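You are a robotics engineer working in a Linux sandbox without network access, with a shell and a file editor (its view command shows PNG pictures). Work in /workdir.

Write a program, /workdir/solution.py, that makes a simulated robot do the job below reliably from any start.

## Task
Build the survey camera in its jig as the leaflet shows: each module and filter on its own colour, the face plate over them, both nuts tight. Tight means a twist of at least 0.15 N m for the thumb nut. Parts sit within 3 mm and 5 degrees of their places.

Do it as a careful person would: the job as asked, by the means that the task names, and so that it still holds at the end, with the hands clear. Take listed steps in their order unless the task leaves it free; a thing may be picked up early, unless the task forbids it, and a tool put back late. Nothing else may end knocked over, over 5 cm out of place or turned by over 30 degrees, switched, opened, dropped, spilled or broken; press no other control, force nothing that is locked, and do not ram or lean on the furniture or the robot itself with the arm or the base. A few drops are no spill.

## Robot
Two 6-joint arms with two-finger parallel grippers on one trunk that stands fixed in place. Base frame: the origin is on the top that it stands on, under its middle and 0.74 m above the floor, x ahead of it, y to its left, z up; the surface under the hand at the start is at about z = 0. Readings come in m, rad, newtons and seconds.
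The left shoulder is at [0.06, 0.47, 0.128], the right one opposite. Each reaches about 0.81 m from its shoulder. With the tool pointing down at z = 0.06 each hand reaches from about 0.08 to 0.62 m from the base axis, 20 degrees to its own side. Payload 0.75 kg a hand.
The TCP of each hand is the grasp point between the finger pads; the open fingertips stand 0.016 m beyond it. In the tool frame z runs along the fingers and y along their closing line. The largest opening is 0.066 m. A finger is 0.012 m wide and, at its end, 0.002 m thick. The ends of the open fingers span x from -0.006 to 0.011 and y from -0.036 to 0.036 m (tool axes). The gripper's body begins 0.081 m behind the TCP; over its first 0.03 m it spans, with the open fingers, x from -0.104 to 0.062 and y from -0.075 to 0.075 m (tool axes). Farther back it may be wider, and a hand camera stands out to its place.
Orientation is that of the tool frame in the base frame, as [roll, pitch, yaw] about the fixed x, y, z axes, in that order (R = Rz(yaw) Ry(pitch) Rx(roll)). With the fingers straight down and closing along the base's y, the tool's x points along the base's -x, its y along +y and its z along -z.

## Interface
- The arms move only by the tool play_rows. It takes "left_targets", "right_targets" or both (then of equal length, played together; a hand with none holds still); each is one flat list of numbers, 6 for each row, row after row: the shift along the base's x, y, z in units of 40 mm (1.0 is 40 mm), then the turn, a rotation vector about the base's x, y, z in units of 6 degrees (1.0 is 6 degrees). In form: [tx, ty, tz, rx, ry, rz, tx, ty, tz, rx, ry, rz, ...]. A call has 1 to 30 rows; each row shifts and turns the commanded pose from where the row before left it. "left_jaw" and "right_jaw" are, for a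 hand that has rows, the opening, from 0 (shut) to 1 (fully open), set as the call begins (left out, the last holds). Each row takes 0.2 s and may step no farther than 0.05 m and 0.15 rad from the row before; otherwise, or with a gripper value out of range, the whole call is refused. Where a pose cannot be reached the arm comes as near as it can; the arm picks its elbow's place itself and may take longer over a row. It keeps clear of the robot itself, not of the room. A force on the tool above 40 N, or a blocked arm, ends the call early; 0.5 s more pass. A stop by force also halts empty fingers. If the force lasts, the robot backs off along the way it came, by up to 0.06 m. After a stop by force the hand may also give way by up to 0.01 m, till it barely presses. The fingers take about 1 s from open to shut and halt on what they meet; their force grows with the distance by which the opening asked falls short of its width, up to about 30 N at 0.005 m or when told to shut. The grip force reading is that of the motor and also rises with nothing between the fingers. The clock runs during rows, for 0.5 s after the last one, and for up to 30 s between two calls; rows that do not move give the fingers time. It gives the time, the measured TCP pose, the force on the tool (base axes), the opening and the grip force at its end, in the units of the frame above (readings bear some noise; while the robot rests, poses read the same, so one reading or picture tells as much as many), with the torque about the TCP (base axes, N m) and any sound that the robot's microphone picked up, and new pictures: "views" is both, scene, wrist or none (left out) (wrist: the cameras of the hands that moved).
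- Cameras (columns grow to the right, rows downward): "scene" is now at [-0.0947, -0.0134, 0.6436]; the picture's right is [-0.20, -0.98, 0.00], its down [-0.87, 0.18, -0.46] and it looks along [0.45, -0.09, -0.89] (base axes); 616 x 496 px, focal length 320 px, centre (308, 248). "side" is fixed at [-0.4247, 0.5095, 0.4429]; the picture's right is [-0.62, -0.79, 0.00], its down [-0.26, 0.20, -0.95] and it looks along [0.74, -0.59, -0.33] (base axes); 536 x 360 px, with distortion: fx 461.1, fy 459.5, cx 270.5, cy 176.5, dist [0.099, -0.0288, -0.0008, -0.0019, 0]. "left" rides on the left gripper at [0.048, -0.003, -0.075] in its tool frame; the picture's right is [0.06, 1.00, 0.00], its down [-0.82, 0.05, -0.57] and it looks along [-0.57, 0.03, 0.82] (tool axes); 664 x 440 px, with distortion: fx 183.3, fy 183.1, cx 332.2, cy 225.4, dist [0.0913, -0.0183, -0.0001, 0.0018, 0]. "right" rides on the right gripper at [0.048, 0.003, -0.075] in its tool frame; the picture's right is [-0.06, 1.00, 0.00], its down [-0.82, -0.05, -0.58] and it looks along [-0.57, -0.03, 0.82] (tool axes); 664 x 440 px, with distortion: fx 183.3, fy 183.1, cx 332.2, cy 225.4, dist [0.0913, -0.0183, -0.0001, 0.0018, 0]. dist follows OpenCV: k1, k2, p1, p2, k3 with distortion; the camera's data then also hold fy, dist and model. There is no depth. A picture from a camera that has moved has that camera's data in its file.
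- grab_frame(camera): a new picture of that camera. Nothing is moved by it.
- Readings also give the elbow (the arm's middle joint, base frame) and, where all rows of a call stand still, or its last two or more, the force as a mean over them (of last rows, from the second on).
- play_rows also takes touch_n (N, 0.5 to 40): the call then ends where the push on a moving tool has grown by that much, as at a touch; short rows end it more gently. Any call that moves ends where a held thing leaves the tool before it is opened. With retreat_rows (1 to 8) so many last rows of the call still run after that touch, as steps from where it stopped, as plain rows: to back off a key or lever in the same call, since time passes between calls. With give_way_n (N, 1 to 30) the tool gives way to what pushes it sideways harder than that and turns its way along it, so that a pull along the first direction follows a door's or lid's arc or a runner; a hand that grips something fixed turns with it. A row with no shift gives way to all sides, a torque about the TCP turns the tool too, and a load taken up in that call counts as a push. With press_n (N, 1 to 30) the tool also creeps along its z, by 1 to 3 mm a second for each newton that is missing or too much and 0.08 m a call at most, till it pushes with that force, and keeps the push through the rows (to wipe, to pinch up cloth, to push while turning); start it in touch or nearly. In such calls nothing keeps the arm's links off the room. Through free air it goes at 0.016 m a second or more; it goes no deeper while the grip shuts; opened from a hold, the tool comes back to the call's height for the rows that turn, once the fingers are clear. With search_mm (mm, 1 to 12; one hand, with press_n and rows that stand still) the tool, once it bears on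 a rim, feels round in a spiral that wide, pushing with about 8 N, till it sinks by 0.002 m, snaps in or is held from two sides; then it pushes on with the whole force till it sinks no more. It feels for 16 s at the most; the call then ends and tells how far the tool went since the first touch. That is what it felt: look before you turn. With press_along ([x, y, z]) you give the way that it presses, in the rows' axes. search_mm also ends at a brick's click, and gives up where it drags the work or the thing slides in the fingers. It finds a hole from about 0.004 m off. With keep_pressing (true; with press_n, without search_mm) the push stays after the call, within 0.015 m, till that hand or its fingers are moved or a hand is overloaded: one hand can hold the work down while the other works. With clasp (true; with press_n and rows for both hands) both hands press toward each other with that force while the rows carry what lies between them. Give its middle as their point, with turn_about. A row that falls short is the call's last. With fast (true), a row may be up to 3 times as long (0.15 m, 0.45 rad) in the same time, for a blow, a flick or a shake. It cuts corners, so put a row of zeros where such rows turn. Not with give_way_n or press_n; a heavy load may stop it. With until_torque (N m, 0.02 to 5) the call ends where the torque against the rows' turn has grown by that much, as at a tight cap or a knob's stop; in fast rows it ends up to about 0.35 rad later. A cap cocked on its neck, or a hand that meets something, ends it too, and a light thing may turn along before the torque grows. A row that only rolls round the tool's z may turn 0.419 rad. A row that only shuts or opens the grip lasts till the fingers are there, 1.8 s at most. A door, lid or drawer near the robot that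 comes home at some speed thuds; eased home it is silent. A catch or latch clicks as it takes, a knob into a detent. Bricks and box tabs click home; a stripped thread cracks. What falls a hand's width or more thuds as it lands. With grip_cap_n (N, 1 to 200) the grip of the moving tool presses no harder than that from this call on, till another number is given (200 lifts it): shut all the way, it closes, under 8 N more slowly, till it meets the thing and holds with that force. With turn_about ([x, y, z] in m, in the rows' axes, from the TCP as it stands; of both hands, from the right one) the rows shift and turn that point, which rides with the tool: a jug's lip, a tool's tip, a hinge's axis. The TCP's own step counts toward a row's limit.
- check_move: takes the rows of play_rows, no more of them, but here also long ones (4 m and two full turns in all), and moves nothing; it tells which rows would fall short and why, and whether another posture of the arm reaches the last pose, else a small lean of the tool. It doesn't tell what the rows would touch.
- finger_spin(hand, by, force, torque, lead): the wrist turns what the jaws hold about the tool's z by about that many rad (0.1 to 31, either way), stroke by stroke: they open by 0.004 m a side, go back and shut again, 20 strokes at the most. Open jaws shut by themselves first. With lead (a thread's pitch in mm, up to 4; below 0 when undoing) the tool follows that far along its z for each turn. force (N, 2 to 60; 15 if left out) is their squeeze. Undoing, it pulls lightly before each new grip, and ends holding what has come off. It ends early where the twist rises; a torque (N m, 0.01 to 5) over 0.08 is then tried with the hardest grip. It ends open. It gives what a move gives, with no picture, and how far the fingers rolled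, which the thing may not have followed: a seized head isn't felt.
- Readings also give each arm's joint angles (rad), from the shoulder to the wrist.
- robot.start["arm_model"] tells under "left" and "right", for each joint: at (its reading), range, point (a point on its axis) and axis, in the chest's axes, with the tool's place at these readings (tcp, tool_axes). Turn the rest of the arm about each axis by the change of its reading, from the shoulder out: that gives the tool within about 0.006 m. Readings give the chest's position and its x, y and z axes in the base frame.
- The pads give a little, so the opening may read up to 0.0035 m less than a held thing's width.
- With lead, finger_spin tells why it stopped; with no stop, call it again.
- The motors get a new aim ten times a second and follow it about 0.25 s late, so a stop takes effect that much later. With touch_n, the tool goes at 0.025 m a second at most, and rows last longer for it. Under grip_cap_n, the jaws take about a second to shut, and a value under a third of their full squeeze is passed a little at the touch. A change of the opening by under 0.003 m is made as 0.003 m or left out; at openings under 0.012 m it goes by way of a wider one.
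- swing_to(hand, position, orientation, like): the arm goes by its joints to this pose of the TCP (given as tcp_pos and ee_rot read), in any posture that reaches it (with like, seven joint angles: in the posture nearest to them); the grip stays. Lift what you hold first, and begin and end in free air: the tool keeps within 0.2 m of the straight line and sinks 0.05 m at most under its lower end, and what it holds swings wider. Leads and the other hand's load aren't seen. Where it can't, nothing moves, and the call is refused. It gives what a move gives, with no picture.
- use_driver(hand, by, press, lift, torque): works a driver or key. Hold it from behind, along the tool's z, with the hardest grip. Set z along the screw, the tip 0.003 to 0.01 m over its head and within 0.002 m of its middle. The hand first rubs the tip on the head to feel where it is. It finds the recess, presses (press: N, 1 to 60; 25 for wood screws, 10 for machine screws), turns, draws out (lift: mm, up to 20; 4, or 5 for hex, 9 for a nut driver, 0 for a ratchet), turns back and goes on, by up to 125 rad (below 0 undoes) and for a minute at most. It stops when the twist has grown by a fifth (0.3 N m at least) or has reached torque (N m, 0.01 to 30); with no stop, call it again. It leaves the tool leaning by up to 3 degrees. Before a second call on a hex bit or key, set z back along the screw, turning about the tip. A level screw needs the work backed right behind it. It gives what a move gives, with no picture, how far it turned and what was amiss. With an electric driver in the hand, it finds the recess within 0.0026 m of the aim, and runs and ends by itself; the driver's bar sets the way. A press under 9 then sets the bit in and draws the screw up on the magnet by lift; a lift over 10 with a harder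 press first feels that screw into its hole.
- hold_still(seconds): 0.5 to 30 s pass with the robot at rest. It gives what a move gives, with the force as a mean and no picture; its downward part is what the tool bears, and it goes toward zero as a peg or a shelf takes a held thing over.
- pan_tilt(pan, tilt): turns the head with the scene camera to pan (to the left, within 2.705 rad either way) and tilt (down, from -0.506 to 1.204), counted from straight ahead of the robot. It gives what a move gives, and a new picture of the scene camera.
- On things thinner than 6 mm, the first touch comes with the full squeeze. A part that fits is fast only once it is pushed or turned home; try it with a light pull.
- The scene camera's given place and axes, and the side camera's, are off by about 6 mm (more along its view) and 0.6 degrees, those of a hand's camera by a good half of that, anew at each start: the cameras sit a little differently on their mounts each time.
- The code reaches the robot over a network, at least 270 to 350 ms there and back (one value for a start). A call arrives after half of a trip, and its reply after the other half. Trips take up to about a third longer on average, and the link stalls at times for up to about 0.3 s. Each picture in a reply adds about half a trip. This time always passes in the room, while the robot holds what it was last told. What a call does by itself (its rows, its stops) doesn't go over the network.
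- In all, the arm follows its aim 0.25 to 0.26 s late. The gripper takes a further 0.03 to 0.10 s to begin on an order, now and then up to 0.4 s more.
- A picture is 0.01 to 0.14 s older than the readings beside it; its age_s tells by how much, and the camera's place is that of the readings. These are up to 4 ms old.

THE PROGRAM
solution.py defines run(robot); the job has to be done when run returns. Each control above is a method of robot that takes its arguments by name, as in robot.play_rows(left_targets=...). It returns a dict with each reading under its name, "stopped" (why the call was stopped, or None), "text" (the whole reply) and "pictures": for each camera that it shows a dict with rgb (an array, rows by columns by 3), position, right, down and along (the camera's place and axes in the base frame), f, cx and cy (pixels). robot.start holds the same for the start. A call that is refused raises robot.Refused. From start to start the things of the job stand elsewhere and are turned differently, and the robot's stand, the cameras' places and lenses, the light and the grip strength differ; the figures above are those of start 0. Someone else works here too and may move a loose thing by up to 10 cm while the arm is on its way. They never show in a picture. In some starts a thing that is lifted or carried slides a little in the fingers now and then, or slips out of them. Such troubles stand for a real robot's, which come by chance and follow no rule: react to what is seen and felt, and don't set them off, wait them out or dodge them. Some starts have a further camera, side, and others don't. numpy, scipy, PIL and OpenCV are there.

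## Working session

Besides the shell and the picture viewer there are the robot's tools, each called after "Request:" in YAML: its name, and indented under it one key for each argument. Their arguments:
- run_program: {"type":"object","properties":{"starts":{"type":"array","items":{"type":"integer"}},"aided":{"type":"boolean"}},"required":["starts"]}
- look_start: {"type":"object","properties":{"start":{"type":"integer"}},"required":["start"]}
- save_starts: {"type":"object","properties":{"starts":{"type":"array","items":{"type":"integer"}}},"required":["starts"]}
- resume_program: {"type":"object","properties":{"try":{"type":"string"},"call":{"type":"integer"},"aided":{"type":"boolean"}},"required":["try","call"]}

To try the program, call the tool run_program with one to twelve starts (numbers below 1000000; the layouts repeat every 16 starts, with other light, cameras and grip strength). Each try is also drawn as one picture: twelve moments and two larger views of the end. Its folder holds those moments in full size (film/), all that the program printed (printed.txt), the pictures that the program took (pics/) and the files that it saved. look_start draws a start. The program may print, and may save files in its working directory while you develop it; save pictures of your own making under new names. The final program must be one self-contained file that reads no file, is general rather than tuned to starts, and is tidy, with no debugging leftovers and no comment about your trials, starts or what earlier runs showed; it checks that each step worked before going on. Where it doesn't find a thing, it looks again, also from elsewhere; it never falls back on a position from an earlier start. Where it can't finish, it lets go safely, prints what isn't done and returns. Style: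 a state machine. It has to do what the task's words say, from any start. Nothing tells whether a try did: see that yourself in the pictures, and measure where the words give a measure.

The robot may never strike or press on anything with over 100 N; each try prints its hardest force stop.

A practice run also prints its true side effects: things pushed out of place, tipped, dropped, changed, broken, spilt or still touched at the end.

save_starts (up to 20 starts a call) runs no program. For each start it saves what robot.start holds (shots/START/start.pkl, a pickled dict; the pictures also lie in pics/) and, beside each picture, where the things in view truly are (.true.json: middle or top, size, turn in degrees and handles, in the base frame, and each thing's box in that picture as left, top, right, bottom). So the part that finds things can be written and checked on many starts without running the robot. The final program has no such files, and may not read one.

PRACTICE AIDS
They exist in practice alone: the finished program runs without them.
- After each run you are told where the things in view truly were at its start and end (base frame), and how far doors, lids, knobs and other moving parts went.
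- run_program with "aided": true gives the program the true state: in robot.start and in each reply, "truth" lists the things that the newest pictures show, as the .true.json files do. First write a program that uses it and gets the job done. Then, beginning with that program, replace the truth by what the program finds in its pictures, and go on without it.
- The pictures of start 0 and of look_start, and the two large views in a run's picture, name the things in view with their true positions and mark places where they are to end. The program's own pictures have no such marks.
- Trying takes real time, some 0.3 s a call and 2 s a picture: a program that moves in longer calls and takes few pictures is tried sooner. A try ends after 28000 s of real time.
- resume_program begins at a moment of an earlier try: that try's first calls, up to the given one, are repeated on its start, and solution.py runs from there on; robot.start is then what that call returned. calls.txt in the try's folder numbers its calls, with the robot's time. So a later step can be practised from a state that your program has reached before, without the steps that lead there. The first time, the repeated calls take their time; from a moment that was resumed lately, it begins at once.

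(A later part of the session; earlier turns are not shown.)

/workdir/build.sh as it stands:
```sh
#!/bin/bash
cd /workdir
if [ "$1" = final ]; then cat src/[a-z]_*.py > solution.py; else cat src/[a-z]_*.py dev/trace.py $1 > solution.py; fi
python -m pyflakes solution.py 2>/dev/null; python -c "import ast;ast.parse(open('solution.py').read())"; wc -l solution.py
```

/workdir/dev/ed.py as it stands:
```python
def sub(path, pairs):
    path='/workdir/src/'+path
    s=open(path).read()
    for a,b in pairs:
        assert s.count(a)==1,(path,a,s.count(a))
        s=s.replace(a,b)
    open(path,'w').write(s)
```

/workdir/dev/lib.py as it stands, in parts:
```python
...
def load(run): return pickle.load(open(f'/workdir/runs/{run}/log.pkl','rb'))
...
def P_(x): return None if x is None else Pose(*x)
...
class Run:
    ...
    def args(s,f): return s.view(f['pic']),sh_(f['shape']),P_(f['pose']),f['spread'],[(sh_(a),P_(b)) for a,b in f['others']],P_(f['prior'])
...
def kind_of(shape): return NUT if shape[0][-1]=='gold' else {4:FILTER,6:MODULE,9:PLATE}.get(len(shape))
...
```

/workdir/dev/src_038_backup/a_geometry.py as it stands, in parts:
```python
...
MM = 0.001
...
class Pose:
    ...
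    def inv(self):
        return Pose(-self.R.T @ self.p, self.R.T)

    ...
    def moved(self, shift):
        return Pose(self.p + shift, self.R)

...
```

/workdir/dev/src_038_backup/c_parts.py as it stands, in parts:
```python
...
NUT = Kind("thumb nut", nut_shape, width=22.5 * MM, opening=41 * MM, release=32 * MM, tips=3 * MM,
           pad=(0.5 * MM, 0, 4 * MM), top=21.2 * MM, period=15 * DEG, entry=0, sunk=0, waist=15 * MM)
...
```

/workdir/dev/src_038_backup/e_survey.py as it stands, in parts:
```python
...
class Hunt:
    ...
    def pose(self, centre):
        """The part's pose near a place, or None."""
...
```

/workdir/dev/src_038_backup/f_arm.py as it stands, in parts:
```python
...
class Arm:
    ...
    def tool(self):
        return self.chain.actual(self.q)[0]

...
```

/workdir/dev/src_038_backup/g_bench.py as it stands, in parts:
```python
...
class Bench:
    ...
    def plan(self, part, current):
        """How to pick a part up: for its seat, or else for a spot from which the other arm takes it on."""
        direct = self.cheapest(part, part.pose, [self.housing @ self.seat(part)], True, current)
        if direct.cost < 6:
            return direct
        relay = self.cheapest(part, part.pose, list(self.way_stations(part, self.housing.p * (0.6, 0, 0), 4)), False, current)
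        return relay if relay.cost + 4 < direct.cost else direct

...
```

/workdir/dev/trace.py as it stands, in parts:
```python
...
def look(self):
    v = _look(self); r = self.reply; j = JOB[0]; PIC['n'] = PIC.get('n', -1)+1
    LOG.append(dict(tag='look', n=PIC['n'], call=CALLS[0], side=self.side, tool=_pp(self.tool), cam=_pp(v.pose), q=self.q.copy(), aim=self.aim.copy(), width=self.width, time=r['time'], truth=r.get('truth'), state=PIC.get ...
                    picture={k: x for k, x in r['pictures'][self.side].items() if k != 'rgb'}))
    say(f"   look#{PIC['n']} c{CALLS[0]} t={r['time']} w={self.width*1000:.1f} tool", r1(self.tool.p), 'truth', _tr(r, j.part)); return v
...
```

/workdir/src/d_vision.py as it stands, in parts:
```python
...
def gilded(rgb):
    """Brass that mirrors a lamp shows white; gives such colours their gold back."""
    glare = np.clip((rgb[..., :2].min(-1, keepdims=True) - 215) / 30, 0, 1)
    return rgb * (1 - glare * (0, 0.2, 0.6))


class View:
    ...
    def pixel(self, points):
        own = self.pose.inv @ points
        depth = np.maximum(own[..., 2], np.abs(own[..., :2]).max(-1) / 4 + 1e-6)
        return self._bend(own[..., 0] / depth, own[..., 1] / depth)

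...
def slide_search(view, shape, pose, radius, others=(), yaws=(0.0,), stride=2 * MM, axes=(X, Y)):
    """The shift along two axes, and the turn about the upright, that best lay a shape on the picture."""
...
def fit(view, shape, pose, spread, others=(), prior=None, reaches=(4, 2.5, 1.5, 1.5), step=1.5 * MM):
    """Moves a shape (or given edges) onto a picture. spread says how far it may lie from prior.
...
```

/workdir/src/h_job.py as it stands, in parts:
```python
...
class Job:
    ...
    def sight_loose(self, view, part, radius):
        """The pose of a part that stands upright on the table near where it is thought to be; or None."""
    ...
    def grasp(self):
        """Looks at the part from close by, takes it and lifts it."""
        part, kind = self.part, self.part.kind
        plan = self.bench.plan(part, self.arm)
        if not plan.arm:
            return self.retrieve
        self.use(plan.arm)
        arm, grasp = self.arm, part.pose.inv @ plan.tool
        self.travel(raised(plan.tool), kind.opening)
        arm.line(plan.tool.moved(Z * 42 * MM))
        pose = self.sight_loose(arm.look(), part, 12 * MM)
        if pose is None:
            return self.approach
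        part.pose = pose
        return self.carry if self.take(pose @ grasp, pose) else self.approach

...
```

View /workdir/view/gl.png

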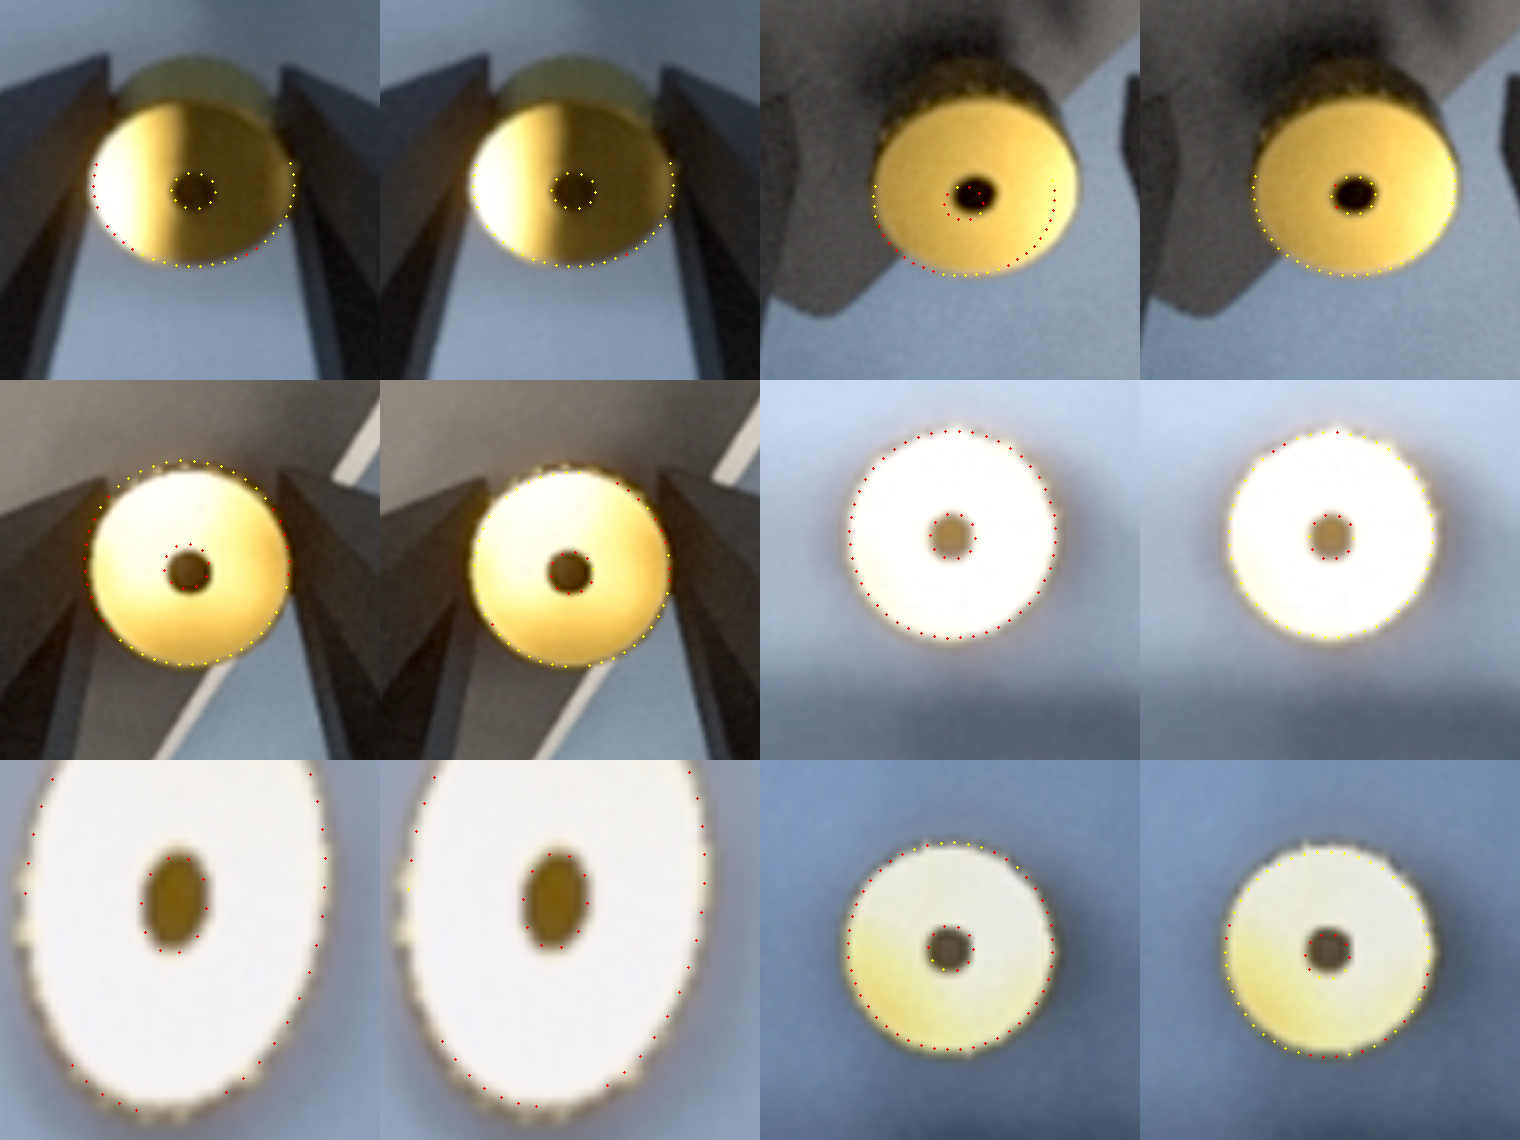

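```bash
cd /workdir/dev && cat > gl4.py <<'E'
import lib
from lib import *
import sys
G=lib.gilded; rows=[]
for d in sorted(sum((glob.glob(f'/workdir/runs/{p}*') for p in sys.argv[1:]),[])):
    try: R=Run(os.path.basename(d))
    except Exception: continue
    hold=0; seen=set()
    for f in R.L:
        if f['tag']=='state' and f['name'] in('grasp','retrieve'): hold+=1
        if f['tag']!='fit' or f['who']!='sight_held' or kind_of(f['shape']) is not NUT or f['pic'] in seen: continue
        seen.add(f['pic'])
        try: v,shape,pose,spread,others,prior=R.args(f)
        except Exception: continue
        px=v.pixel(pose@(Z*.021)); r=int(183*.02/np.linalg.norm(v.pose.p-pose.p))
        w=v.rgb[max(0,int(px[1])-r):int(px[1])+r,max(0,int(px[0])-r):int(px[0])+r]
        if w.size==0: continue
        blown=(w[...,:2].min(-1)>220).mean(); tool=P_(R.looks[f['pic']]['tool'])
        lib.gilded=lambda x:x; a=fit(v,shape,pose,spread,others,prior,**f['k'])
        lib.gilded=G; b=fit(v,shape,pose,spread,others,prior,**f['k']) if blown>0 else a
        rows.append((d.split('/')[-1],hold,f['pic'],blown,a.share,b.share,(tool.inv@a.pose.p)*1000,(tool.inv@b.pose.p)*1000))
pickle.dump(rows,open(f'gl4_{sys.argv[1]}.pkl','wb'))
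E
(python gl4.py 032 036 040 044 & python gl4.py 037 038 043 041; wait)
cat > gl5.py <<'E'
import pickle,glob,numpy as np,itertools
np.set_printoptions(precision=1,suppress=True)
rows=sum((pickle.load(open(f,'rb')) for f in glob.glob('gl4_*.pkl')),[]); A=[];B=[]
for k,g in itertools.groupby(rows,key=lambda r:r[:2]):
    g=list(g); clean=[r for r in g if r[3]<.004 and r[4]>.8]; gl=[r for r in g if r[3]>=.02]
    if clean and gl:
        ref=np.median([r[6] for r in clean],0)
        for r in gl:
            if max(r[4:6])>.7: A.append(r[6]-ref);B.append(r[7]-ref); print(*r[:3],*np.round(r[3:6],2),A[-1],B[-1])
A,B=np.array(A),np.array(B); print(len(A),'plain',A.mean(0),np.median(abs(A),0),'gilded',B.mean(0),np.median(abs(B),0))
print(np.sqrt((A**2).mean(0)).round(2).tolist(),np.sqrt((B**2).mean(0)).round(2).tolist())
E
python gl5.py | tail -60
```

```text
038_start102 10 79 0.05 0.85 1.0 [ 0.6 -0.1 -0.8] [ 0.1  0.1 -0.1]
041_start114 11 93 0.06 0.84 0.82 [ 0.1  0.2 -0.7] [-1.2  0.1  1.3]
041_start115 5 54 0.06 0.76 0.76 [ 1.2  0.9 -2.1] [ 1.2  0.9 -2.1]
041_start115 5 55 0.08 0.76 0.78 [ 1.6  0.9 -2.7] [ 1.4  0.9 -2.5]
041_start116 12 123 0.07 0.74 0.8 [-0.3 -0.5 -1.1] [-1.5  0.1  0.7]
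041_start118 2 21 0.07 0.77 1.0 [ 0.3 -0.  -0.5] [ 0.   0.1 -0.1]
041_start118 4 27 0.04 0.9 0.95 [-0.2  0.1  0.3] [-0.6 -0.1  0.9]
041_start118 4 30 0.05 0.95 0.98 [-0.5  0.1  0.7] [-0.7 -0.1  1.1]
043_start116 4 50 0.05 0.79 0.9 [ 0.1 -0.1 -0.4] [-0.9  0.4  1.1]
043_start118 2 23 0.07 0.78 1.0 [ 0.3 -0.1 -0.3] [0.  0.  0.1]
043_start118 3 34 0.04 0.92 0.92 [-0.   0.  -0.2] [-0.7 -0.2  0.7]
043_start118 3 35 0.03 0.92 0.94 [-0.3  0.   0.2] [-0.9 -0.1  1. ]
032_start69 11 79 0.08 0.8 0.95 [ 0.2 -0.2 -0.1] [-0.4  0.2  0.5]
032_start69 13 88 0.03 0.91 0.91 [ 1.7 -0.1 -2.4] [ 1.8 -0.1 -2.4]
036_start92 18 107 0.04 0.97 0.97 [-0.3  0.2  0.2] [-0.3  0.2  0.2]
15 plain [ 0.3  0.1 -0.6] [0.3 0.1 0.5] gilded [-0.2  0.1  0. ] [0.7 0.1 0.9]
[0.75, 0.38, 1.18] [0.96, 0.36, 1.25]
```

```bash
cd /workdir/dev && cat > gl6.py <<'E'
import lib
from lib import *
import sys,itertools
# collect cases once
if not os.path.exists('gl6.pkl'):
    rows=sum((pickle.load(open(f,'rb')) for f in glob.glob('gl4_*.pkl')),[]); C=[]
    for k,g in itertools.groupby(rows,key=lambda r:r[:2]):
        g=list(g); clean=[r for r in g if r[3]<.004 and r[4]>.8]; gl=[r for r in g if r[3]>=.02 and max(r[4:6])>.7]
        if clean and gl:
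            R=Run(k[0]); ref=np.median([r[6] for r in clean],0)
            for r in gl:
                f=[f for f in R.fits if f['pic']==r[2] and f['who']=='sight_held'][0]; C.append((k[0],r[2],f,ref))
    rows=[r for f in glob.glob('gl1_*.pkl') for r in pickle.load(open(f,'rb')) if r and r[2]!='sight_held' and r[3]>.03 and max(r[4:6])>.7]
    for r in rows:
        R=Run(r[0]); f=[f for f in R.fits if f['pic']==r[1] and f['who']==r[2] and kind_of(f['shape']) is NUT][0]; C.append((r[0],r[1],f,None))
    pickle.dump(C,open('gl6.pkl','wb'))
C=pickle.load(open('gl6.pkl','rb')); RR={n:Run(n) for n in {c[0] for c in C}}; A=[RR[c[0]].args(c[2]) for c in C]
def mk(lo,w,fac): return lambda rgb: rgb*(1-np.clip((rgb[...,:2].min(-1,keepdims=True)-lo)/w,0,1)*np.array(fac))
for name,g in [('plain',lambda x:x),('215/30',mk(215,30,(0,.2,.6))),('200/30',mk(200,30,(0,.2,.6))),('190/50',mk(190,50,(0,.2,.6))),('170/70',mk(170,70,(0,.2,.6))),('215/30 weak',mk(215,30,(0,.1,.35))),('190/50 weak',mk(190,50,(0,.1,.35))),('170/70 weak',mk(170,70,(0,.1,.35)))]:
    lib.gilded=g; E=[];S=[];Zs=[];SL=[]
    for c,a in zip(C,A):
        r=fit(*a,**c[2]['k'])
        if c[3] is not None: E.append((P_(RR[c[0]].looks[c[1]]['tool']).inv@r.pose.p)*1000-c[3]); S.append(r.share)
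        else:
            SL.append(r.share)
            if c[2]['who']=='sight_loose': Zs.append(r.pose.p[2]*1000)
    E=np.array(E); print(name,'held mean',E.mean(0).round(2),'med abs',np.median(abs(E),0).round(2),'share',np.mean(S).round(2),'| other',len(SL),np.percentile(SL,[0,10,50]).round(2),'z',np.mean(Zs).round(2),np.std(Zs).round(2))
E
python gl6.py
```

```text
plain held mean [ 0.3   0.08 -0.65] med abs [0.29 0.14 0.48] share 0.85 | other 134 [0.   0.63 0.9 ] z 0.35 0.36
215/30 held mean [-0.19  0.15  0.02] med abs [0.75 0.14 0.87] share 0.91 | other 134 [0.   0.77 0.92] z -0.15 0.22
200/30 held mean [-0.19  0.12  0.01] med abs [0.7  0.13 0.91] share 0.91 | other 134 [0.   0.79 0.92] z -0.08 0.19
190/50 held mean [-0.14  0.12 -0.05] med abs [0.72 0.13 0.92] share 0.91 | other 134 [0.   0.8  0.92] z -0.07 0.17
170/70 held mean [-0.02  0.12 -0.21] med abs [0.65 0.11 0.6 ] share 0.89 | other 134 [0.   0.81 0.93] z -0.02 0.16
215/30 weak held mean [-0.08  0.15 -0.12] med abs [0.67 0.11 0.76] share 0.89 | other 134 [0.   0.74 0.92] z -0.1 0.22
190/50 weak held mean [-0.    0.12 -0.22] med abs [0.57 0.12 0.72] share 0.89 | other 134 [0.   0.76 0.95] z -0.05 0.18
170/70 weak held mean [ 0.06  0.11 -0.31] med abs [0.53 0.1  0.56] share 0.88 | other 134 [0.   0.76 0.96] z 0.0 0.17
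```

```bash
cd /workdir/dev && cat > gl7.py <<'E'
import lib
from lib import *
import sys
def mk(lo,w,fac): return lambda rgb: rgb*(1-np.clip((rgb[...,:2].min(-1,keepdims=True)-lo)/w,0,1)*np.array(fac))
V=[lambda x:x,mk(190,50,(0,.2,.6)),mk(170,70,(0,.2,.6))]; rows=[]
for d in sorted(sum((glob.glob(f'/workdir/runs/{p}*') for p in sys.argv[1:]),[])):
    try: R=Run(os.path.basename(d))
    except Exception: continue
    for f in R.fits:
        if kind_of(f['shape']) is not NUT: continue
        try: v,shape,pose,spread,others,prior=R.args(f)
        except Exception: continue
        px=v.pixel(pose@(Z*.021)); r=int(183*.025/np.linalg.norm(v.pose.p-pose.p))
        w=v.rgb[max(0,int(px[1])-r):int(px[1])+r,max(0,int(px[0])-r):int(px[0])+r]
        if w.size==0 or (w[...,:2].min(-1)>170).mean()<.005: continue
        out=[]
        for g in V:
            lib.gilded=g; sc=1
            if f['who']=='sight_loose':
                st,sc=slide_search(v,shape,pose.moved(np.array([.013,-.011,0])),.036,others); a=fit(v,shape,st,spread,others,st,**f['k'])
            else: a=fit(v,shape,pose,spread,others,prior,**f['k'])
            out.append((a.share,sc,*(a.pose.p*1000)))
        rows.append((d.split('/')[-1],f['pic'],f['who'],np.array(out)))
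pickle.dump(rows,open(f'gl7_{sys.argv[1]}.pkl','wb'))
E
time (python gl7.py 031 032 036 040 044 & python gl7.py 037 038 043 041; wait)
cat > gl8.py <<'E'
import pickle,glob,numpy as np
np.set_printoptions(precision=2,suppress=True,linewidth=200)
rows=sum((pickle.load(open(f,'rb')) for f in glob.glob('gl7_*.pkl')),[])
for who in ('sight_loose','sight_held','sight_nut'):
    O=np.array([r[3] for r in rows if r[2]==who]); print(who,len(O),'ok',((O[:,:,0]>.6)&(O[:,:,1]>.2)).sum(0),'mean share',O[:,:,0].mean(0))
for r in rows:
    o=r[3]; ok=(o[:,0]>.6)&(o[:,1]>.2)
    if ok[0] and (o[0,0]-o[1:,0].min()>.17 or not ok.all()) or (ok[1:].any() and ok[0] and np.linalg.norm(o[1:,2:]-o[0,2:],axis=1).max()>3): print(*r[:3],o[:,0],o[:,1],(o[1:,2:]-o[0,2:]).round(1).tolist())
E
python gl8.py
```

```text
sight_loose 159 ok [128 144 144] mean share [0.76 0.82 0.83]
sight_held 205 ok [160 175 177] mean share [0.75 0.78 0.79]
sight_nut 236 ok [202 204 204] mean share [0.82 0.84 0.84]
044_start120 25 sight_loose [1. 0. 0.] [0.24 0.54 0.54] [[-1.1, 1.7, -0.1], [-1.1, 1.7, -0.1]]
044_start122 149 sight_held [0.68 0.55 0.62] [1. 1. 1.] [[-0.3, -2.3, 5.2], [-0.8, 0.4, -1.0]]
037_start96 117 sight_loose [0.94 0.74 0.83] [0.83 0.96 0.97] [[0.3, -0.3, 0.1], [0.1, -0.1, 0.1]]
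037_start97 48 sight_loose [1.   0.85 0.75] [0.76 0.82 0.88] [[0.2, -0.0, -0.1], [0.6, 0.1, -0.4]]
038_start106 99 sight_held [0.64 0.65 0.7 ] [1. 1. 1.] [[-0.0, -1.2, -3.9], [-0.3, -2.1, -3.9]]
038_start106 99 sight_held [0.64 0.69 0.71] [1. 1. 1.] [[-0.0, -2.5, -4.2], [-0.3, -2.8, -4.0]]
038_start110 101 sight_held [0.71 0.91 0.91] [1. 1. 1.] [[3.3, 0.0, -2.9], [3.2, -0.1, -2.6]]
038_start110 101 sight_held [0.71 0.91 0.91] [1. 1. 1.] [[3.3, 0.0, -2.9], [3.3, -0.1, -2.6]]
041_start115 38 sight_held [1.   0.82 0.78] [1. 1. 1.] [[0.0, 0.2, -0.0], [-0.0, 0.0, -0.0]]
041_start116 24 sight_held [0.82 0.97 0.97] [1. 1. 1.] [[0.9, -2.6, -2.6], [0.7, -2.5, -2.4]]
041_start116 24 sight_held [0.82 0.97 0.97] [1. 1. 1.] [[0.9, -2.6, -2.6], [0.7, -2.5, -2.4]]
real	0m48.842s
user	1m29.882s
sys	0m1.708s
```

```bash
cd /workdir && python - <<'E'
import sys; sys.path.insert(0,'dev')
from ed import sub
sub('d_vision.py',[("keepdims=True) - 215) / 30, 0, 1)","keepdims=True) - 170) / 70, 0, 1)")])
sub('h_job.py',[("""        pose = self.sight_loose(arm.look(), part, 12 * MM)
        if pose is None:
            return self.approach""","""        pose = self.sight_loose(arm.look(), part, 12 * MM)
        if pose is None:
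            self.bench.shunned.append(plan.tool)
            return self.approach""")])
E
./build.sh; cat dev/summ.py
```

```text
2021 solution.py
import sys,glob,re
from collections import Counter
for pat in sys.argv[1:]:
  for d in sorted(glob.glob(f'/workdir/runs/{pat}*')):
    try: T=open(d+'/say.txt').read().split('\n')
    except: continue
    st=[l.split()[0] for l in T if l[:1].isupper() and l.split()[0].isupper()]
    ab=dict(BEGIN='',SURVEY='',CALIBRATE='cal ',CHOOSE=' |',APPROACH='a',GRASP='g',CARRY='c',SEAT='s',INSPECT='i',PUT_DOWN='P',SEARCH='?',RECOVER='!',FEEL_STUD='f',START_THREAD='t',SCREW='w',REGRIP='',TIGHTEN='T',FINISH=' DONE',GIVE_UP=' GAVE UP',RETRIEVE='U',EXAMINE='e')
    t=re.findall(r't=([\d.]+)',' '.join(T))
    print(d.split('/')[-1],''.join(ab.get(s,s) for s in st),t[-1] if t else '','CRASH' if any('Traceback' in l for l in T) else '')
```

Request:
run_program:
  starts: [122,109,93,123,124,125]
  aided: true

```text
start 122: the program ran to its end; ended at 1002 s after 457 calls; force stops 0; side effects: none; picture: runs/045_start122/film.png
truly, at the start (base frame, m): blue camera module middle [0.3, 0.259, 0.02], turned -95.0 degrees; blue lens filter middle [0.186, 0.109, 0.009], turned -63.0 degrees; green camera module middle [0.45, 0.226, 0.02], turned -87.0 degrees; green lens filter middle [0.321, -0.047, 0.009], turned -144.0 degrees; red camera module middle [0.435, 0.123, 0.02], turned -3.0 degrees; red lens filter middle [0.1, -0.052, 0.009], turned 82.0 degrees; purple camera module middle [0.424, 0.454, 0.02], turned -165.0 degrees; purple lens filter middle [0.074, -0.182, 0.009], turned -10.0 degrees; face plate middle [0.392, -0.271, 0.013], turned -116.0 degrees; thumb nut middle [0.026, 0.314, 0.011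], turned 121.0 degrees; thumb nut middle [0.236, 0.265, 0.011], turned -95.0 degrees; camera housing middle [0.288, 0.07, 0.032], turned -90.0 degrees; leaflet middle [0.613, -0.037, 0.133], turned -97.0 degrees
truly, at the end (base frame, m): blue camera module middle [0.312, 0.096, 0.036], turned -89.0 degrees; blue lens filter middle [0.312, 0.096, 0.052], turned -34.0 degrees; green camera module middle [0.312, 0.046, 0.036], turned -91.0 degrees; green lens filter middle [0.312, 0.046, 0.052], turned -113.0 degrees; red camera module middle [0.262, 0.096, 0.036], turned 179.0 degrees; red lens filter middle [0.263, 0.096, 0.052], turned 171.0 degrees; purple camera module middle [0.262, 0.046, 0.036], turned 0.0 degrees; purple lens filter middle [0.262, 0.047, 0.052], turned -41.0 degrees; face plate middle [0.287, 0.071, 0.058], turned -90.0 degrees; thumb nut middle [0.287, 0.139, 0.06], turned -66.0 degrees; thumb nut middle [0.287, 0.003, 0.06], turned 30.0 degrees; tablet computer middle [0.663, -0.45, 0.004], turned -86.0 degrees; torch middle [0.663, 0.59, 0.022], turned -94.0 degrees
The survey camera is built and both nuts are tight.
visits to trouble states: {'search': 2, 'put_down': 1}

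start 109: the program ran to its end; ended at 992 s after 446 calls; force stops 0; side effects: none; picture: runs/045_start109/film.png
truly, at the start (base frame, m): blue camera module middle [0.293, 0.197, 0.02], turned 65.0 degrees; blue lens filter middle [0.169, 0.035, 0.009], turned -119.0 degrees; green camera module middle [0.389, 0.065, 0.02], turned -144.0 degrees; green lens filter middle [0.261, -0.222, 0.009], turned -10.0 degrees; red camera module middle [0.288, 0.311, 0.02], turned 29.0 degrees; red lens filter middle [0.267, -0.136, 0.009], turned -144.0 degrees; purple camera module middle [0.149, 0.299, 0.02], turned 50.0 degrees; purple lens filter middle [0.197, -0.09, 0.009], turned -132.0 degrees; face plate middle [0.377, -0.376, 0.013], turned 48.0 degrees; thumb nut middle [0.181, 0.103, 0.011], turned 70.0 degrees; thumb nut middle [0.139, 0.15, 0.011], turned 149.0 degrees; camera housing middle [0.288, 0.02, 0.032], turned -90.0 degrees; leaflet middle [0.577, 0.069, 0.133], turned -94.0 degrees
truly, at the end (base frame, m): blue camera module middle [0.313, 0.045, 0.036], turned 179.0 degrees; blue lens filter middle [0.313, 0.045, 0.052], turned 0.0 degrees; green camera module middle [0.313, -0.005, 0.036], turned -91.0 degrees; green lens filter middle [0.312, -0.005, 0.052], turned 136.0 degrees; red camera module middle [0.263, 0.046, 0.036], turned 179.0 degrees; red lens filter middle [0.263, 0.046, 0.052], turned 46.0 degrees; purple camera module middle [0.263, -0.004, 0.036], turned -1.0 degrees; purple lens filter middle [0.263, -0.004, 0.052], turned -15.0 degrees; face plate middle [0.288, 0.02, 0.058], turned 89.0 degrees; thumb nut middle [0.287, -0.048, 0.06], turned -177.0 degrees; thumb nut middle [0.289, 0.088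, 0.06], turned -70.0 degrees; torch middle [0.663, 0.54, 0.022], turned -94.0 degrees; tablet computer middle [0.663, -0.5, 0.004], turned -86.0 degrees
The survey camera is built and both nuts are tight.
visits to trouble states: {'put_down': 1}

start 93: the program ran to its end; ended at 1011 s after 454 calls; force stops 0; side effects: none; picture: runs/045_start93/film.png
truly, at the start (base frame, m): blue camera module middle [0.293, 0.197, 0.02], turned 65.0 degrees; blue lens filter middle [0.169, 0.035, 0.009], turned -119.0 degrees; green camera module middle [0.389, 0.065, 0.02], turned -144.0 degrees; green lens filter middle [0.261, -0.222, 0.009], turned -10.0 degrees; red camera module middle [0.288, 0.311, 0.02], turned 29.0 degrees; red lens filter middle [0.267, -0.136, 0.009], turned -144.0 degrees; purple camera module middle [0.149, 0.299, 0.02], turned 50.0 degrees; purple lens filter middle [0.197, -0.09, 0.009], turned -132.0 degrees; face plate middle [0.377, -0.376, 0.013], turned 48.0 degrees; thumb nut middle [0.181, 0.103, 0.011], turned 70.0 degrees; thumb nut middle [0.139, 0.15, 0.011], turned 149.0 degrees; camera housing middle [0.288, 0.02, 0.032], turned -90.0 degrees; leaflet middle [0.577, 0.069, 0.133], turned -94.0 degrees
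truly, at the end (base frame, m): blue camera module middle [0.312, 0.045, 0.036], turned 180.0 degrees; blue lens filter middle [0.312, 0.045, 0.052], turned 0.0 degrees; green camera module middle [0.312, -0.005, 0.036], turned -90.0 degrees; green lens filter middle [0.312, -0.005, 0.052], turned 139.0 degrees; red camera module middle [0.263, 0.046, 0.036], turned 179.0 degrees; red lens filter middle [0.263, 0.046, 0.052], turned 49.0 degrees; purple camera module middle [0.262, -0.004, 0.036], turned -1.0 degrees; purple lens filter middle [0.262, -0.004, 0.052], turned -13.0 degrees; face plate middle [0.288, 0.021, 0.058], turned 90.0 degrees; thumb nut middle [0.287, -0.048, 0.06], turned -30.0 degrees; thumb nut middle [0.288, 0.088, 0.06], turned -41.0 degrees; torch middle [0.663, 0.54, 0.022], turned -94.0 degrees; tablet computer middle [0.663, -0.5, 0.004], turned -86.0 degrees
The survey camera is built and both nuts are tight.
visits to trouble states: {'search': 1, 'put_down': 1}

start 123: the program ran to its end; ended at 1057 s after 455 calls; force stops 0; side effects: none; picture: runs/045_start123/film.png
truly, at the start (base frame, m): blue camera module middle [0.225, 0.234, 0.02], turned 21.0 degrees; blue lens filter middle [0.329, 0.022, 0.009], turned -63.0 degrees; green camera module middle [0.352, 0.365, 0.02], turned -71.0 degrees; green lens filter middle [0.106, -0.139, 0.009], turned 101.0 degrees; red camera module middle [0.317, 0.135, 0.02], turned -67.0 degrees; red lens filter middle [0.125, 0.009, 0.009], turned -58.0 degrees; purple camera module middle [0.173, 0.23, 0.02], turned 93.0 degrees; purple lens filter middle [0.375, -0.146, 0.009], turned -82.0 degrees; face plate middle [0.226, -0.197, 0.013], turned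 91.0 degrees; thumb nut middle [0.354, 0.264, 0.011], turned 97.0 degrees; thumb nut middle [0.044, 0.256, 0.011], turned -12.0 degrees; tablet computer middle [0.613, -0.5, 0.004], turned -86.0 degrees; torch middle [0.613, 0.54, 0.022], turned -94.0 degrees; leaflet middle [0.555, 0.067, 0.133], turned -75.0 degrees
truly, at the end (base frame, m): blue camera module middle [0.263, 0.045, 0.036], turned -1.0 degrees; blue lens filter middle [0.263, 0.046, 0.052], turned 144.0 degrees; green camera module middle [0.263, -0.005, 0.036], turned 179.0 degrees; green lens filter middle [0.263, -0.005, 0.052], turned 12.0 degrees; red camera module middle [0.214, 0.045, 0.036], turned -90.0 degrees; red lens filter middle [0.214, 0.046, 0.052], turned 1.0 degrees; purple camera module middle [0.213, -0.005, 0.036], turned 90.0 degrees; purple lens filter middle [0.213, -0.005, 0.052], turned -77.0 degrees; face plate middle [0.238, 0.02, 0.058], turned 89.0 degrees; thumb nut middle [0.238, 0.088, 0.06], turned -11.0 degrees; thumb nut middle [0.237, -0.048, 0.06], turned -95.0 degrees; torch middle [0.613, 0.54, 0.022], turned -94.0 degrees; tablet computer middle [0.613, -0.5, 0.004], turned -86.0 degrees
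The survey camera is built and both nuts are tight.
visits to trouble states: {'search': 2, 'recover': 1, 'put_down': 1}

start 124: the program ran to its end; ended at 954 s after 413 calls; force stops 0; side effects: none; picture: runs/045_start124/film.png
truly, at the start (base frame, m): blue camera module middle [0.126, 0.145, 0.02], turned 153.0 degrees; blue lens filter middle [0.375, -0.151, 0.009], turned -45.0 degrees; green camera module middle [0.196, 0.208, 0.02], turned 45.0 degrees; green lens filter middle [0.214, -0.19, 0.009], turned -114.0 degrees; red camera module middle [0.272, 0.34, 0.02], turned 47.0 degrees; red lens filter middle [0.301, 0.168, 0.009], turned 36.0 degrees; purple camera module middle [0.026, 0.214, 0.02], turned -50.0 degrees; purple lens filter middle [0.316, -0.109, 0.009], turned 9.0 degrees; face plate middle [0.315, -0.357, 0.013], turned -120.0 degrees; thumb nut middle [0.348, 0.446, 0.011], turned 167.0 degrees; thumb nut middle [0.408, 0.368, 0.011], turned 86.0 degrees; tablet computer middle [0.663, -0.5, 0.004], turned -86.0 degrees
truly, at the end (base frame, m): blue camera module middle [0.314, 0.045, 0.036], turned 179.0 degrees; blue lens filter middle [0.314, 0.045, 0.052], turned 44.0 degrees; green camera module middle [0.312, -0.005, 0.036], turned 89.0 degrees; green lens filter middle [0.312, -0.005, 0.052], turned 38.0 degrees; red camera module middle [0.263, 0.046, 0.036], turned 179.0 degrees; red lens filter middle [0.263, 0.046, 0.052], turned 95.0 degrees; purple camera module middle [0.262, -0.004, 0.036], turned 0.0 degrees; purple lens filter middle [0.262, -0.004, 0.052], turned 128.0 degrees; face plate middle [0.288, 0.02, 0.058], turned -91.0 degrees; thumb nut middle [0.289, 0.088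, 0.06], turned -122.0 degrees; thumb nut middle [0.287, -0.048, 0.06], turned 166.0 degrees; torch middle [0.663, 0.54, 0.022], turned -94.0 degrees; tablet computer middle [0.663, -0.5, 0.004], turned -86.0 degrees
The survey camera is built and both nuts are tight.
visits to trouble states: {'put_down': 1}

start 125: the program ran to its end; ended at 1034 s after 464 calls; force stops 0; side effects: none; picture: runs/045_start125/film.png
truly, at the start (base frame, m): blue camera module middle [0.293, 0.197, 0.02], turned 65.0 degrees; blue lens filter middle [0.169, 0.035, 0.009], turned -119.0 degrees; green camera module middle [0.389, 0.065, 0.02], turned -144.0 degrees; green lens filter middle [0.261, -0.222, 0.009], turned -10.0 degrees; red camera module middle [0.288, 0.311, 0.02], turned 29.0 degrees; red lens filter middle [0.267, -0.136, 0.009], turned -144.0 degrees; purple camera module middle [0.149, 0.299, 0.02], turned 50.0 degrees; purple lens filter middle [0.197, -0.09, 0.009], turned -132.0 degrees; face plate middle [0.377, -0.376, 0.013], turned 48.0 degrees; thumb nut middle [0.181, 0.103, 0.011], turned 70.0 degrees; thumb nut middle [0.139, 0.15, 0.011], turned 149.0 degrees; camera housing middle [0.288, 0.02, 0.032], turned -90.0 degrees; leaflet middle [0.577, 0.069, 0.133], turned -94.0 degrees
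truly, at the end (base frame, m): blue camera module middle [0.313, 0.045, 0.036], turned 179.0 degrees; blue lens filter middle [0.313, 0.045, 0.052], turned 27.0 degrees; green camera module middle [0.312, -0.005, 0.036], turned -91.0 degrees; green lens filter middle [0.312, -0.005, 0.052], turned 166.0 degrees; red camera module middle [0.263, 0.046, 0.036], turned -1.0 degrees; red lens filter middle [0.263, 0.046, 0.052], turned 63.0 degrees; purple camera module middle [0.262, -0.004, 0.036], turned 89.0 degrees; purple lens filter middle [0.262, -0.004, 0.052], turned -14.0 degrees; face plate middle [0.288, 0.021, 0.058], turned 89.0 degrees; thumb nut middle [0.287, -0.048, 0.06], turned 157.0 degrees; thumb nut middle [0.288, 0.088, 0.06], turned -41.0 degrees; tablet computer middle [0.663, -0.5, 0.004], turned -86.0 degrees; torch middle [0.663, 0.54, 0.022], turned -94.0 degrees
The survey camera is built and both nuts are tight.
visits to trouble states: {'search': 1, 'put_down': 1}
```

```bash
cd /workdir && python dev/summ.py 045 && python dev/nuts.py 045; grep -n -B14 -A6 "^RECOVER" runs/045_start123/say.txt | cut -c1-220
```

```text
045_start109 cal  |agcsi |agcsi |agcsi |agcsi |agcsi |agcsi |agcsi |agcsi |agcsi |agcPagcttwwwwwwTT |agctwwwwwwTT | DONE 986.4 
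045_start122 cal  |agcsi |agcsi |agcsi |agcsi |a?eagcsi |agcsi |agcsi |a?eagcsi |agcsi |agctwwwwwwTwTTT |agcPagctwwwwwwT | DONE 996.8 
045_start123 cal  |agcsi |agcsi |aga?eagcsi |agcsi |agcsi |agcsi |agcsi |agcsi |ag!?eagcsi |agcPagctwwwwwwT |agctwwwwwwT | DONE 1052.3 
045_start124 cal  |agcsi |agcsi |agcsi |agcsi |agcsi |agcsi |agcsi |agcsi |agcsi |agcPagctwwwwwwT |agctwwwwwwT | DONE 949.3 
045_start125 cal  |aga?eagcsi |agcsi |agcsi |agcsi |agcsi |agcsi |agcsi |agcsi |agcsi |agcPagctwwwwwTwTwTT |agctwwwwwTwTwTwT | DONE 1029.2 
045_start93 cal  |agcsi |agcsi |agcsi |agcsi |agcsi |agcsi |agcsi |agcsi |agcsi |aga?eagcPagctwwwwwwTT |agctwwwwwwT | DONE 1005.6 
045_start109 past [166, 22, 24] turned 38.2 pulls [0.25, 0.3] | past [154, 24, 28] turned 38.9 pulls [0.19, 0.29]
045_start122 past [156, 28, 31, 32] turned 38.6 pulls [0.27, 0.25, 0.29] | past [156, 22] turned 38.2 pulls [0.29]
045_start123 past [156, 42] turned 38.6 pulls [0.28] | past [157, 30] turned 38.5 pulls [0.31]
045_start124 past [156, 27] turned 38.2 pulls [0.29] | past [161, 27] turned 38.4 pulls [0.28]
045_start125 past [158, 31, 46] turned 38.7 pulls [0.17, 0.28] | past [155, 27] turned 38.2 pulls [0.29]
045_start93 past [157, 22, 26] turned 38.4 pulls [0.24, 0.29] | past [158, 29] turned 38.2 pulls [0.3]
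324-   look#74 c227 t=501.1 w=31.6 tool [212.2  -7.2 108.2] truth [([213, -6, 52], -77.0, 0)]
325-     fit sight_work housing:whi 0.93 323 d [ 0.4 -0.4 -0.  -0.7 -1.8 -1. ] at [236.3  20.1   0.2] lean 0.1
326-     fit inspect filter:pur 0.87 39 d [-1.7  0.2  0.3 -5.9 31.1  0.1] at [210.2  -5.   43.1] lean 1.9
327-CHOOSE purple lens filter right c227 t=501.1 cpu=32 
328-APPROACH black face plate right c227 t=501.1 cpu=32 
329-   look#75 c229 t=506.5 w=34.7 tool [ 224.8 -198.3  113.5] truth [([226, -197, 13], 91.0, 0)]
330-     slide plate:bla 0.65 [2. 2. 0. 0.]
331-     fit sight_loose plate:bla 0.92 443 d [ 0.9  0.2 -1.1 -0.9  5.1 24.5] at [ 224.9 -195.8   -1.1] lean 0.3
332-GRASP black face plate right c229 t=506.5 cpu=32 
333-   look#76 c232 t=515.2 w=34.7 tool [ 226.6 -191.5   64.1] truth [([226, -197, 13], 91.0, 0)]
334-     slide plate:bla 0.75 [0. 0. 0. 0.]
335-     fit sight_loose plate:bla 0.92 318 d [-0.2  0.2 -1.2  3.4 -0.6 -0.5] at [ 224.7 -195.5   -1.2] lean 0.2
336-   grip t=523.1 w=15.0 g=33.3 tz=-0.01 q5=-0.536 lag5=-3  
337-   follow t=525.2 w=0.0 g=25.7 tz=0.03 q5=-0.536 lag5=-2 stopped in row 5 (right hand): the held thing left the tool; the commanded pose is now the measured one 
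338:RECOVER black face plate right c237 t=525.2 cpu=33 stopped in row 5 (right hand): the held thing left the tool; the commanded pose is now the measured one
339-SEARCH black face plate right c239 t=528.2 cpu=33 
340-EXAMINE black face plate right c241 t=532.7 cpu=33 
341-   look#77 c244 t=543.8 w=66.0 tool [ 273.7 -202.5  109. ] truth [([226, -196, 13], 91.0, 0)]
342-     slide plate:bla 0.73 [4. 2. 0. 0.]
343-     fit sight_loose plate:bla 0.94 434 d [-0.3  0.8 -1.1  1.   3.4 11.5] at [ 225.7 -195.2   -1.1] lean 0.2
344-   look#78 c246 t=551.2 w=66.0 tool [ 196.4 -240.2  112.4] truth [([226, -196, 13], 91.0, 0)]
```

```bash
cd /workdir && ./build.sh final && rm -rf dev/src_045_backup && cp -r src dev/src_045_backup && grep -n -i -E "truth|open\(|pickle|print\(|debug|TODO" solution.py; awk 'length>140' solution.py | wc -l
```

```text
1930 solution.py
520:def footprint(solids, spots):
557:            masks = [(weight, footprint(solids, own) & ~footprint(cuts, own)) for weight, solids, cuts in zones]
1196:        allowed = within_work(GROUND) & ~footprint(JIG, (self.home.inv @ spots)[..., :2])
1200:            allowed &= ~footprint(sheet, (self.leaflet.inv @ spots)[..., :2])
1914:        print("The survey camera is built and both nuts are tight.")
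1918:        print(f"Stopped: {self.trouble}. Not done:", ", ".join(map(str, self.bench.loose())))
1925:            print(f"The {self.arm.side} hand could not get clear: {stop}")
0
```

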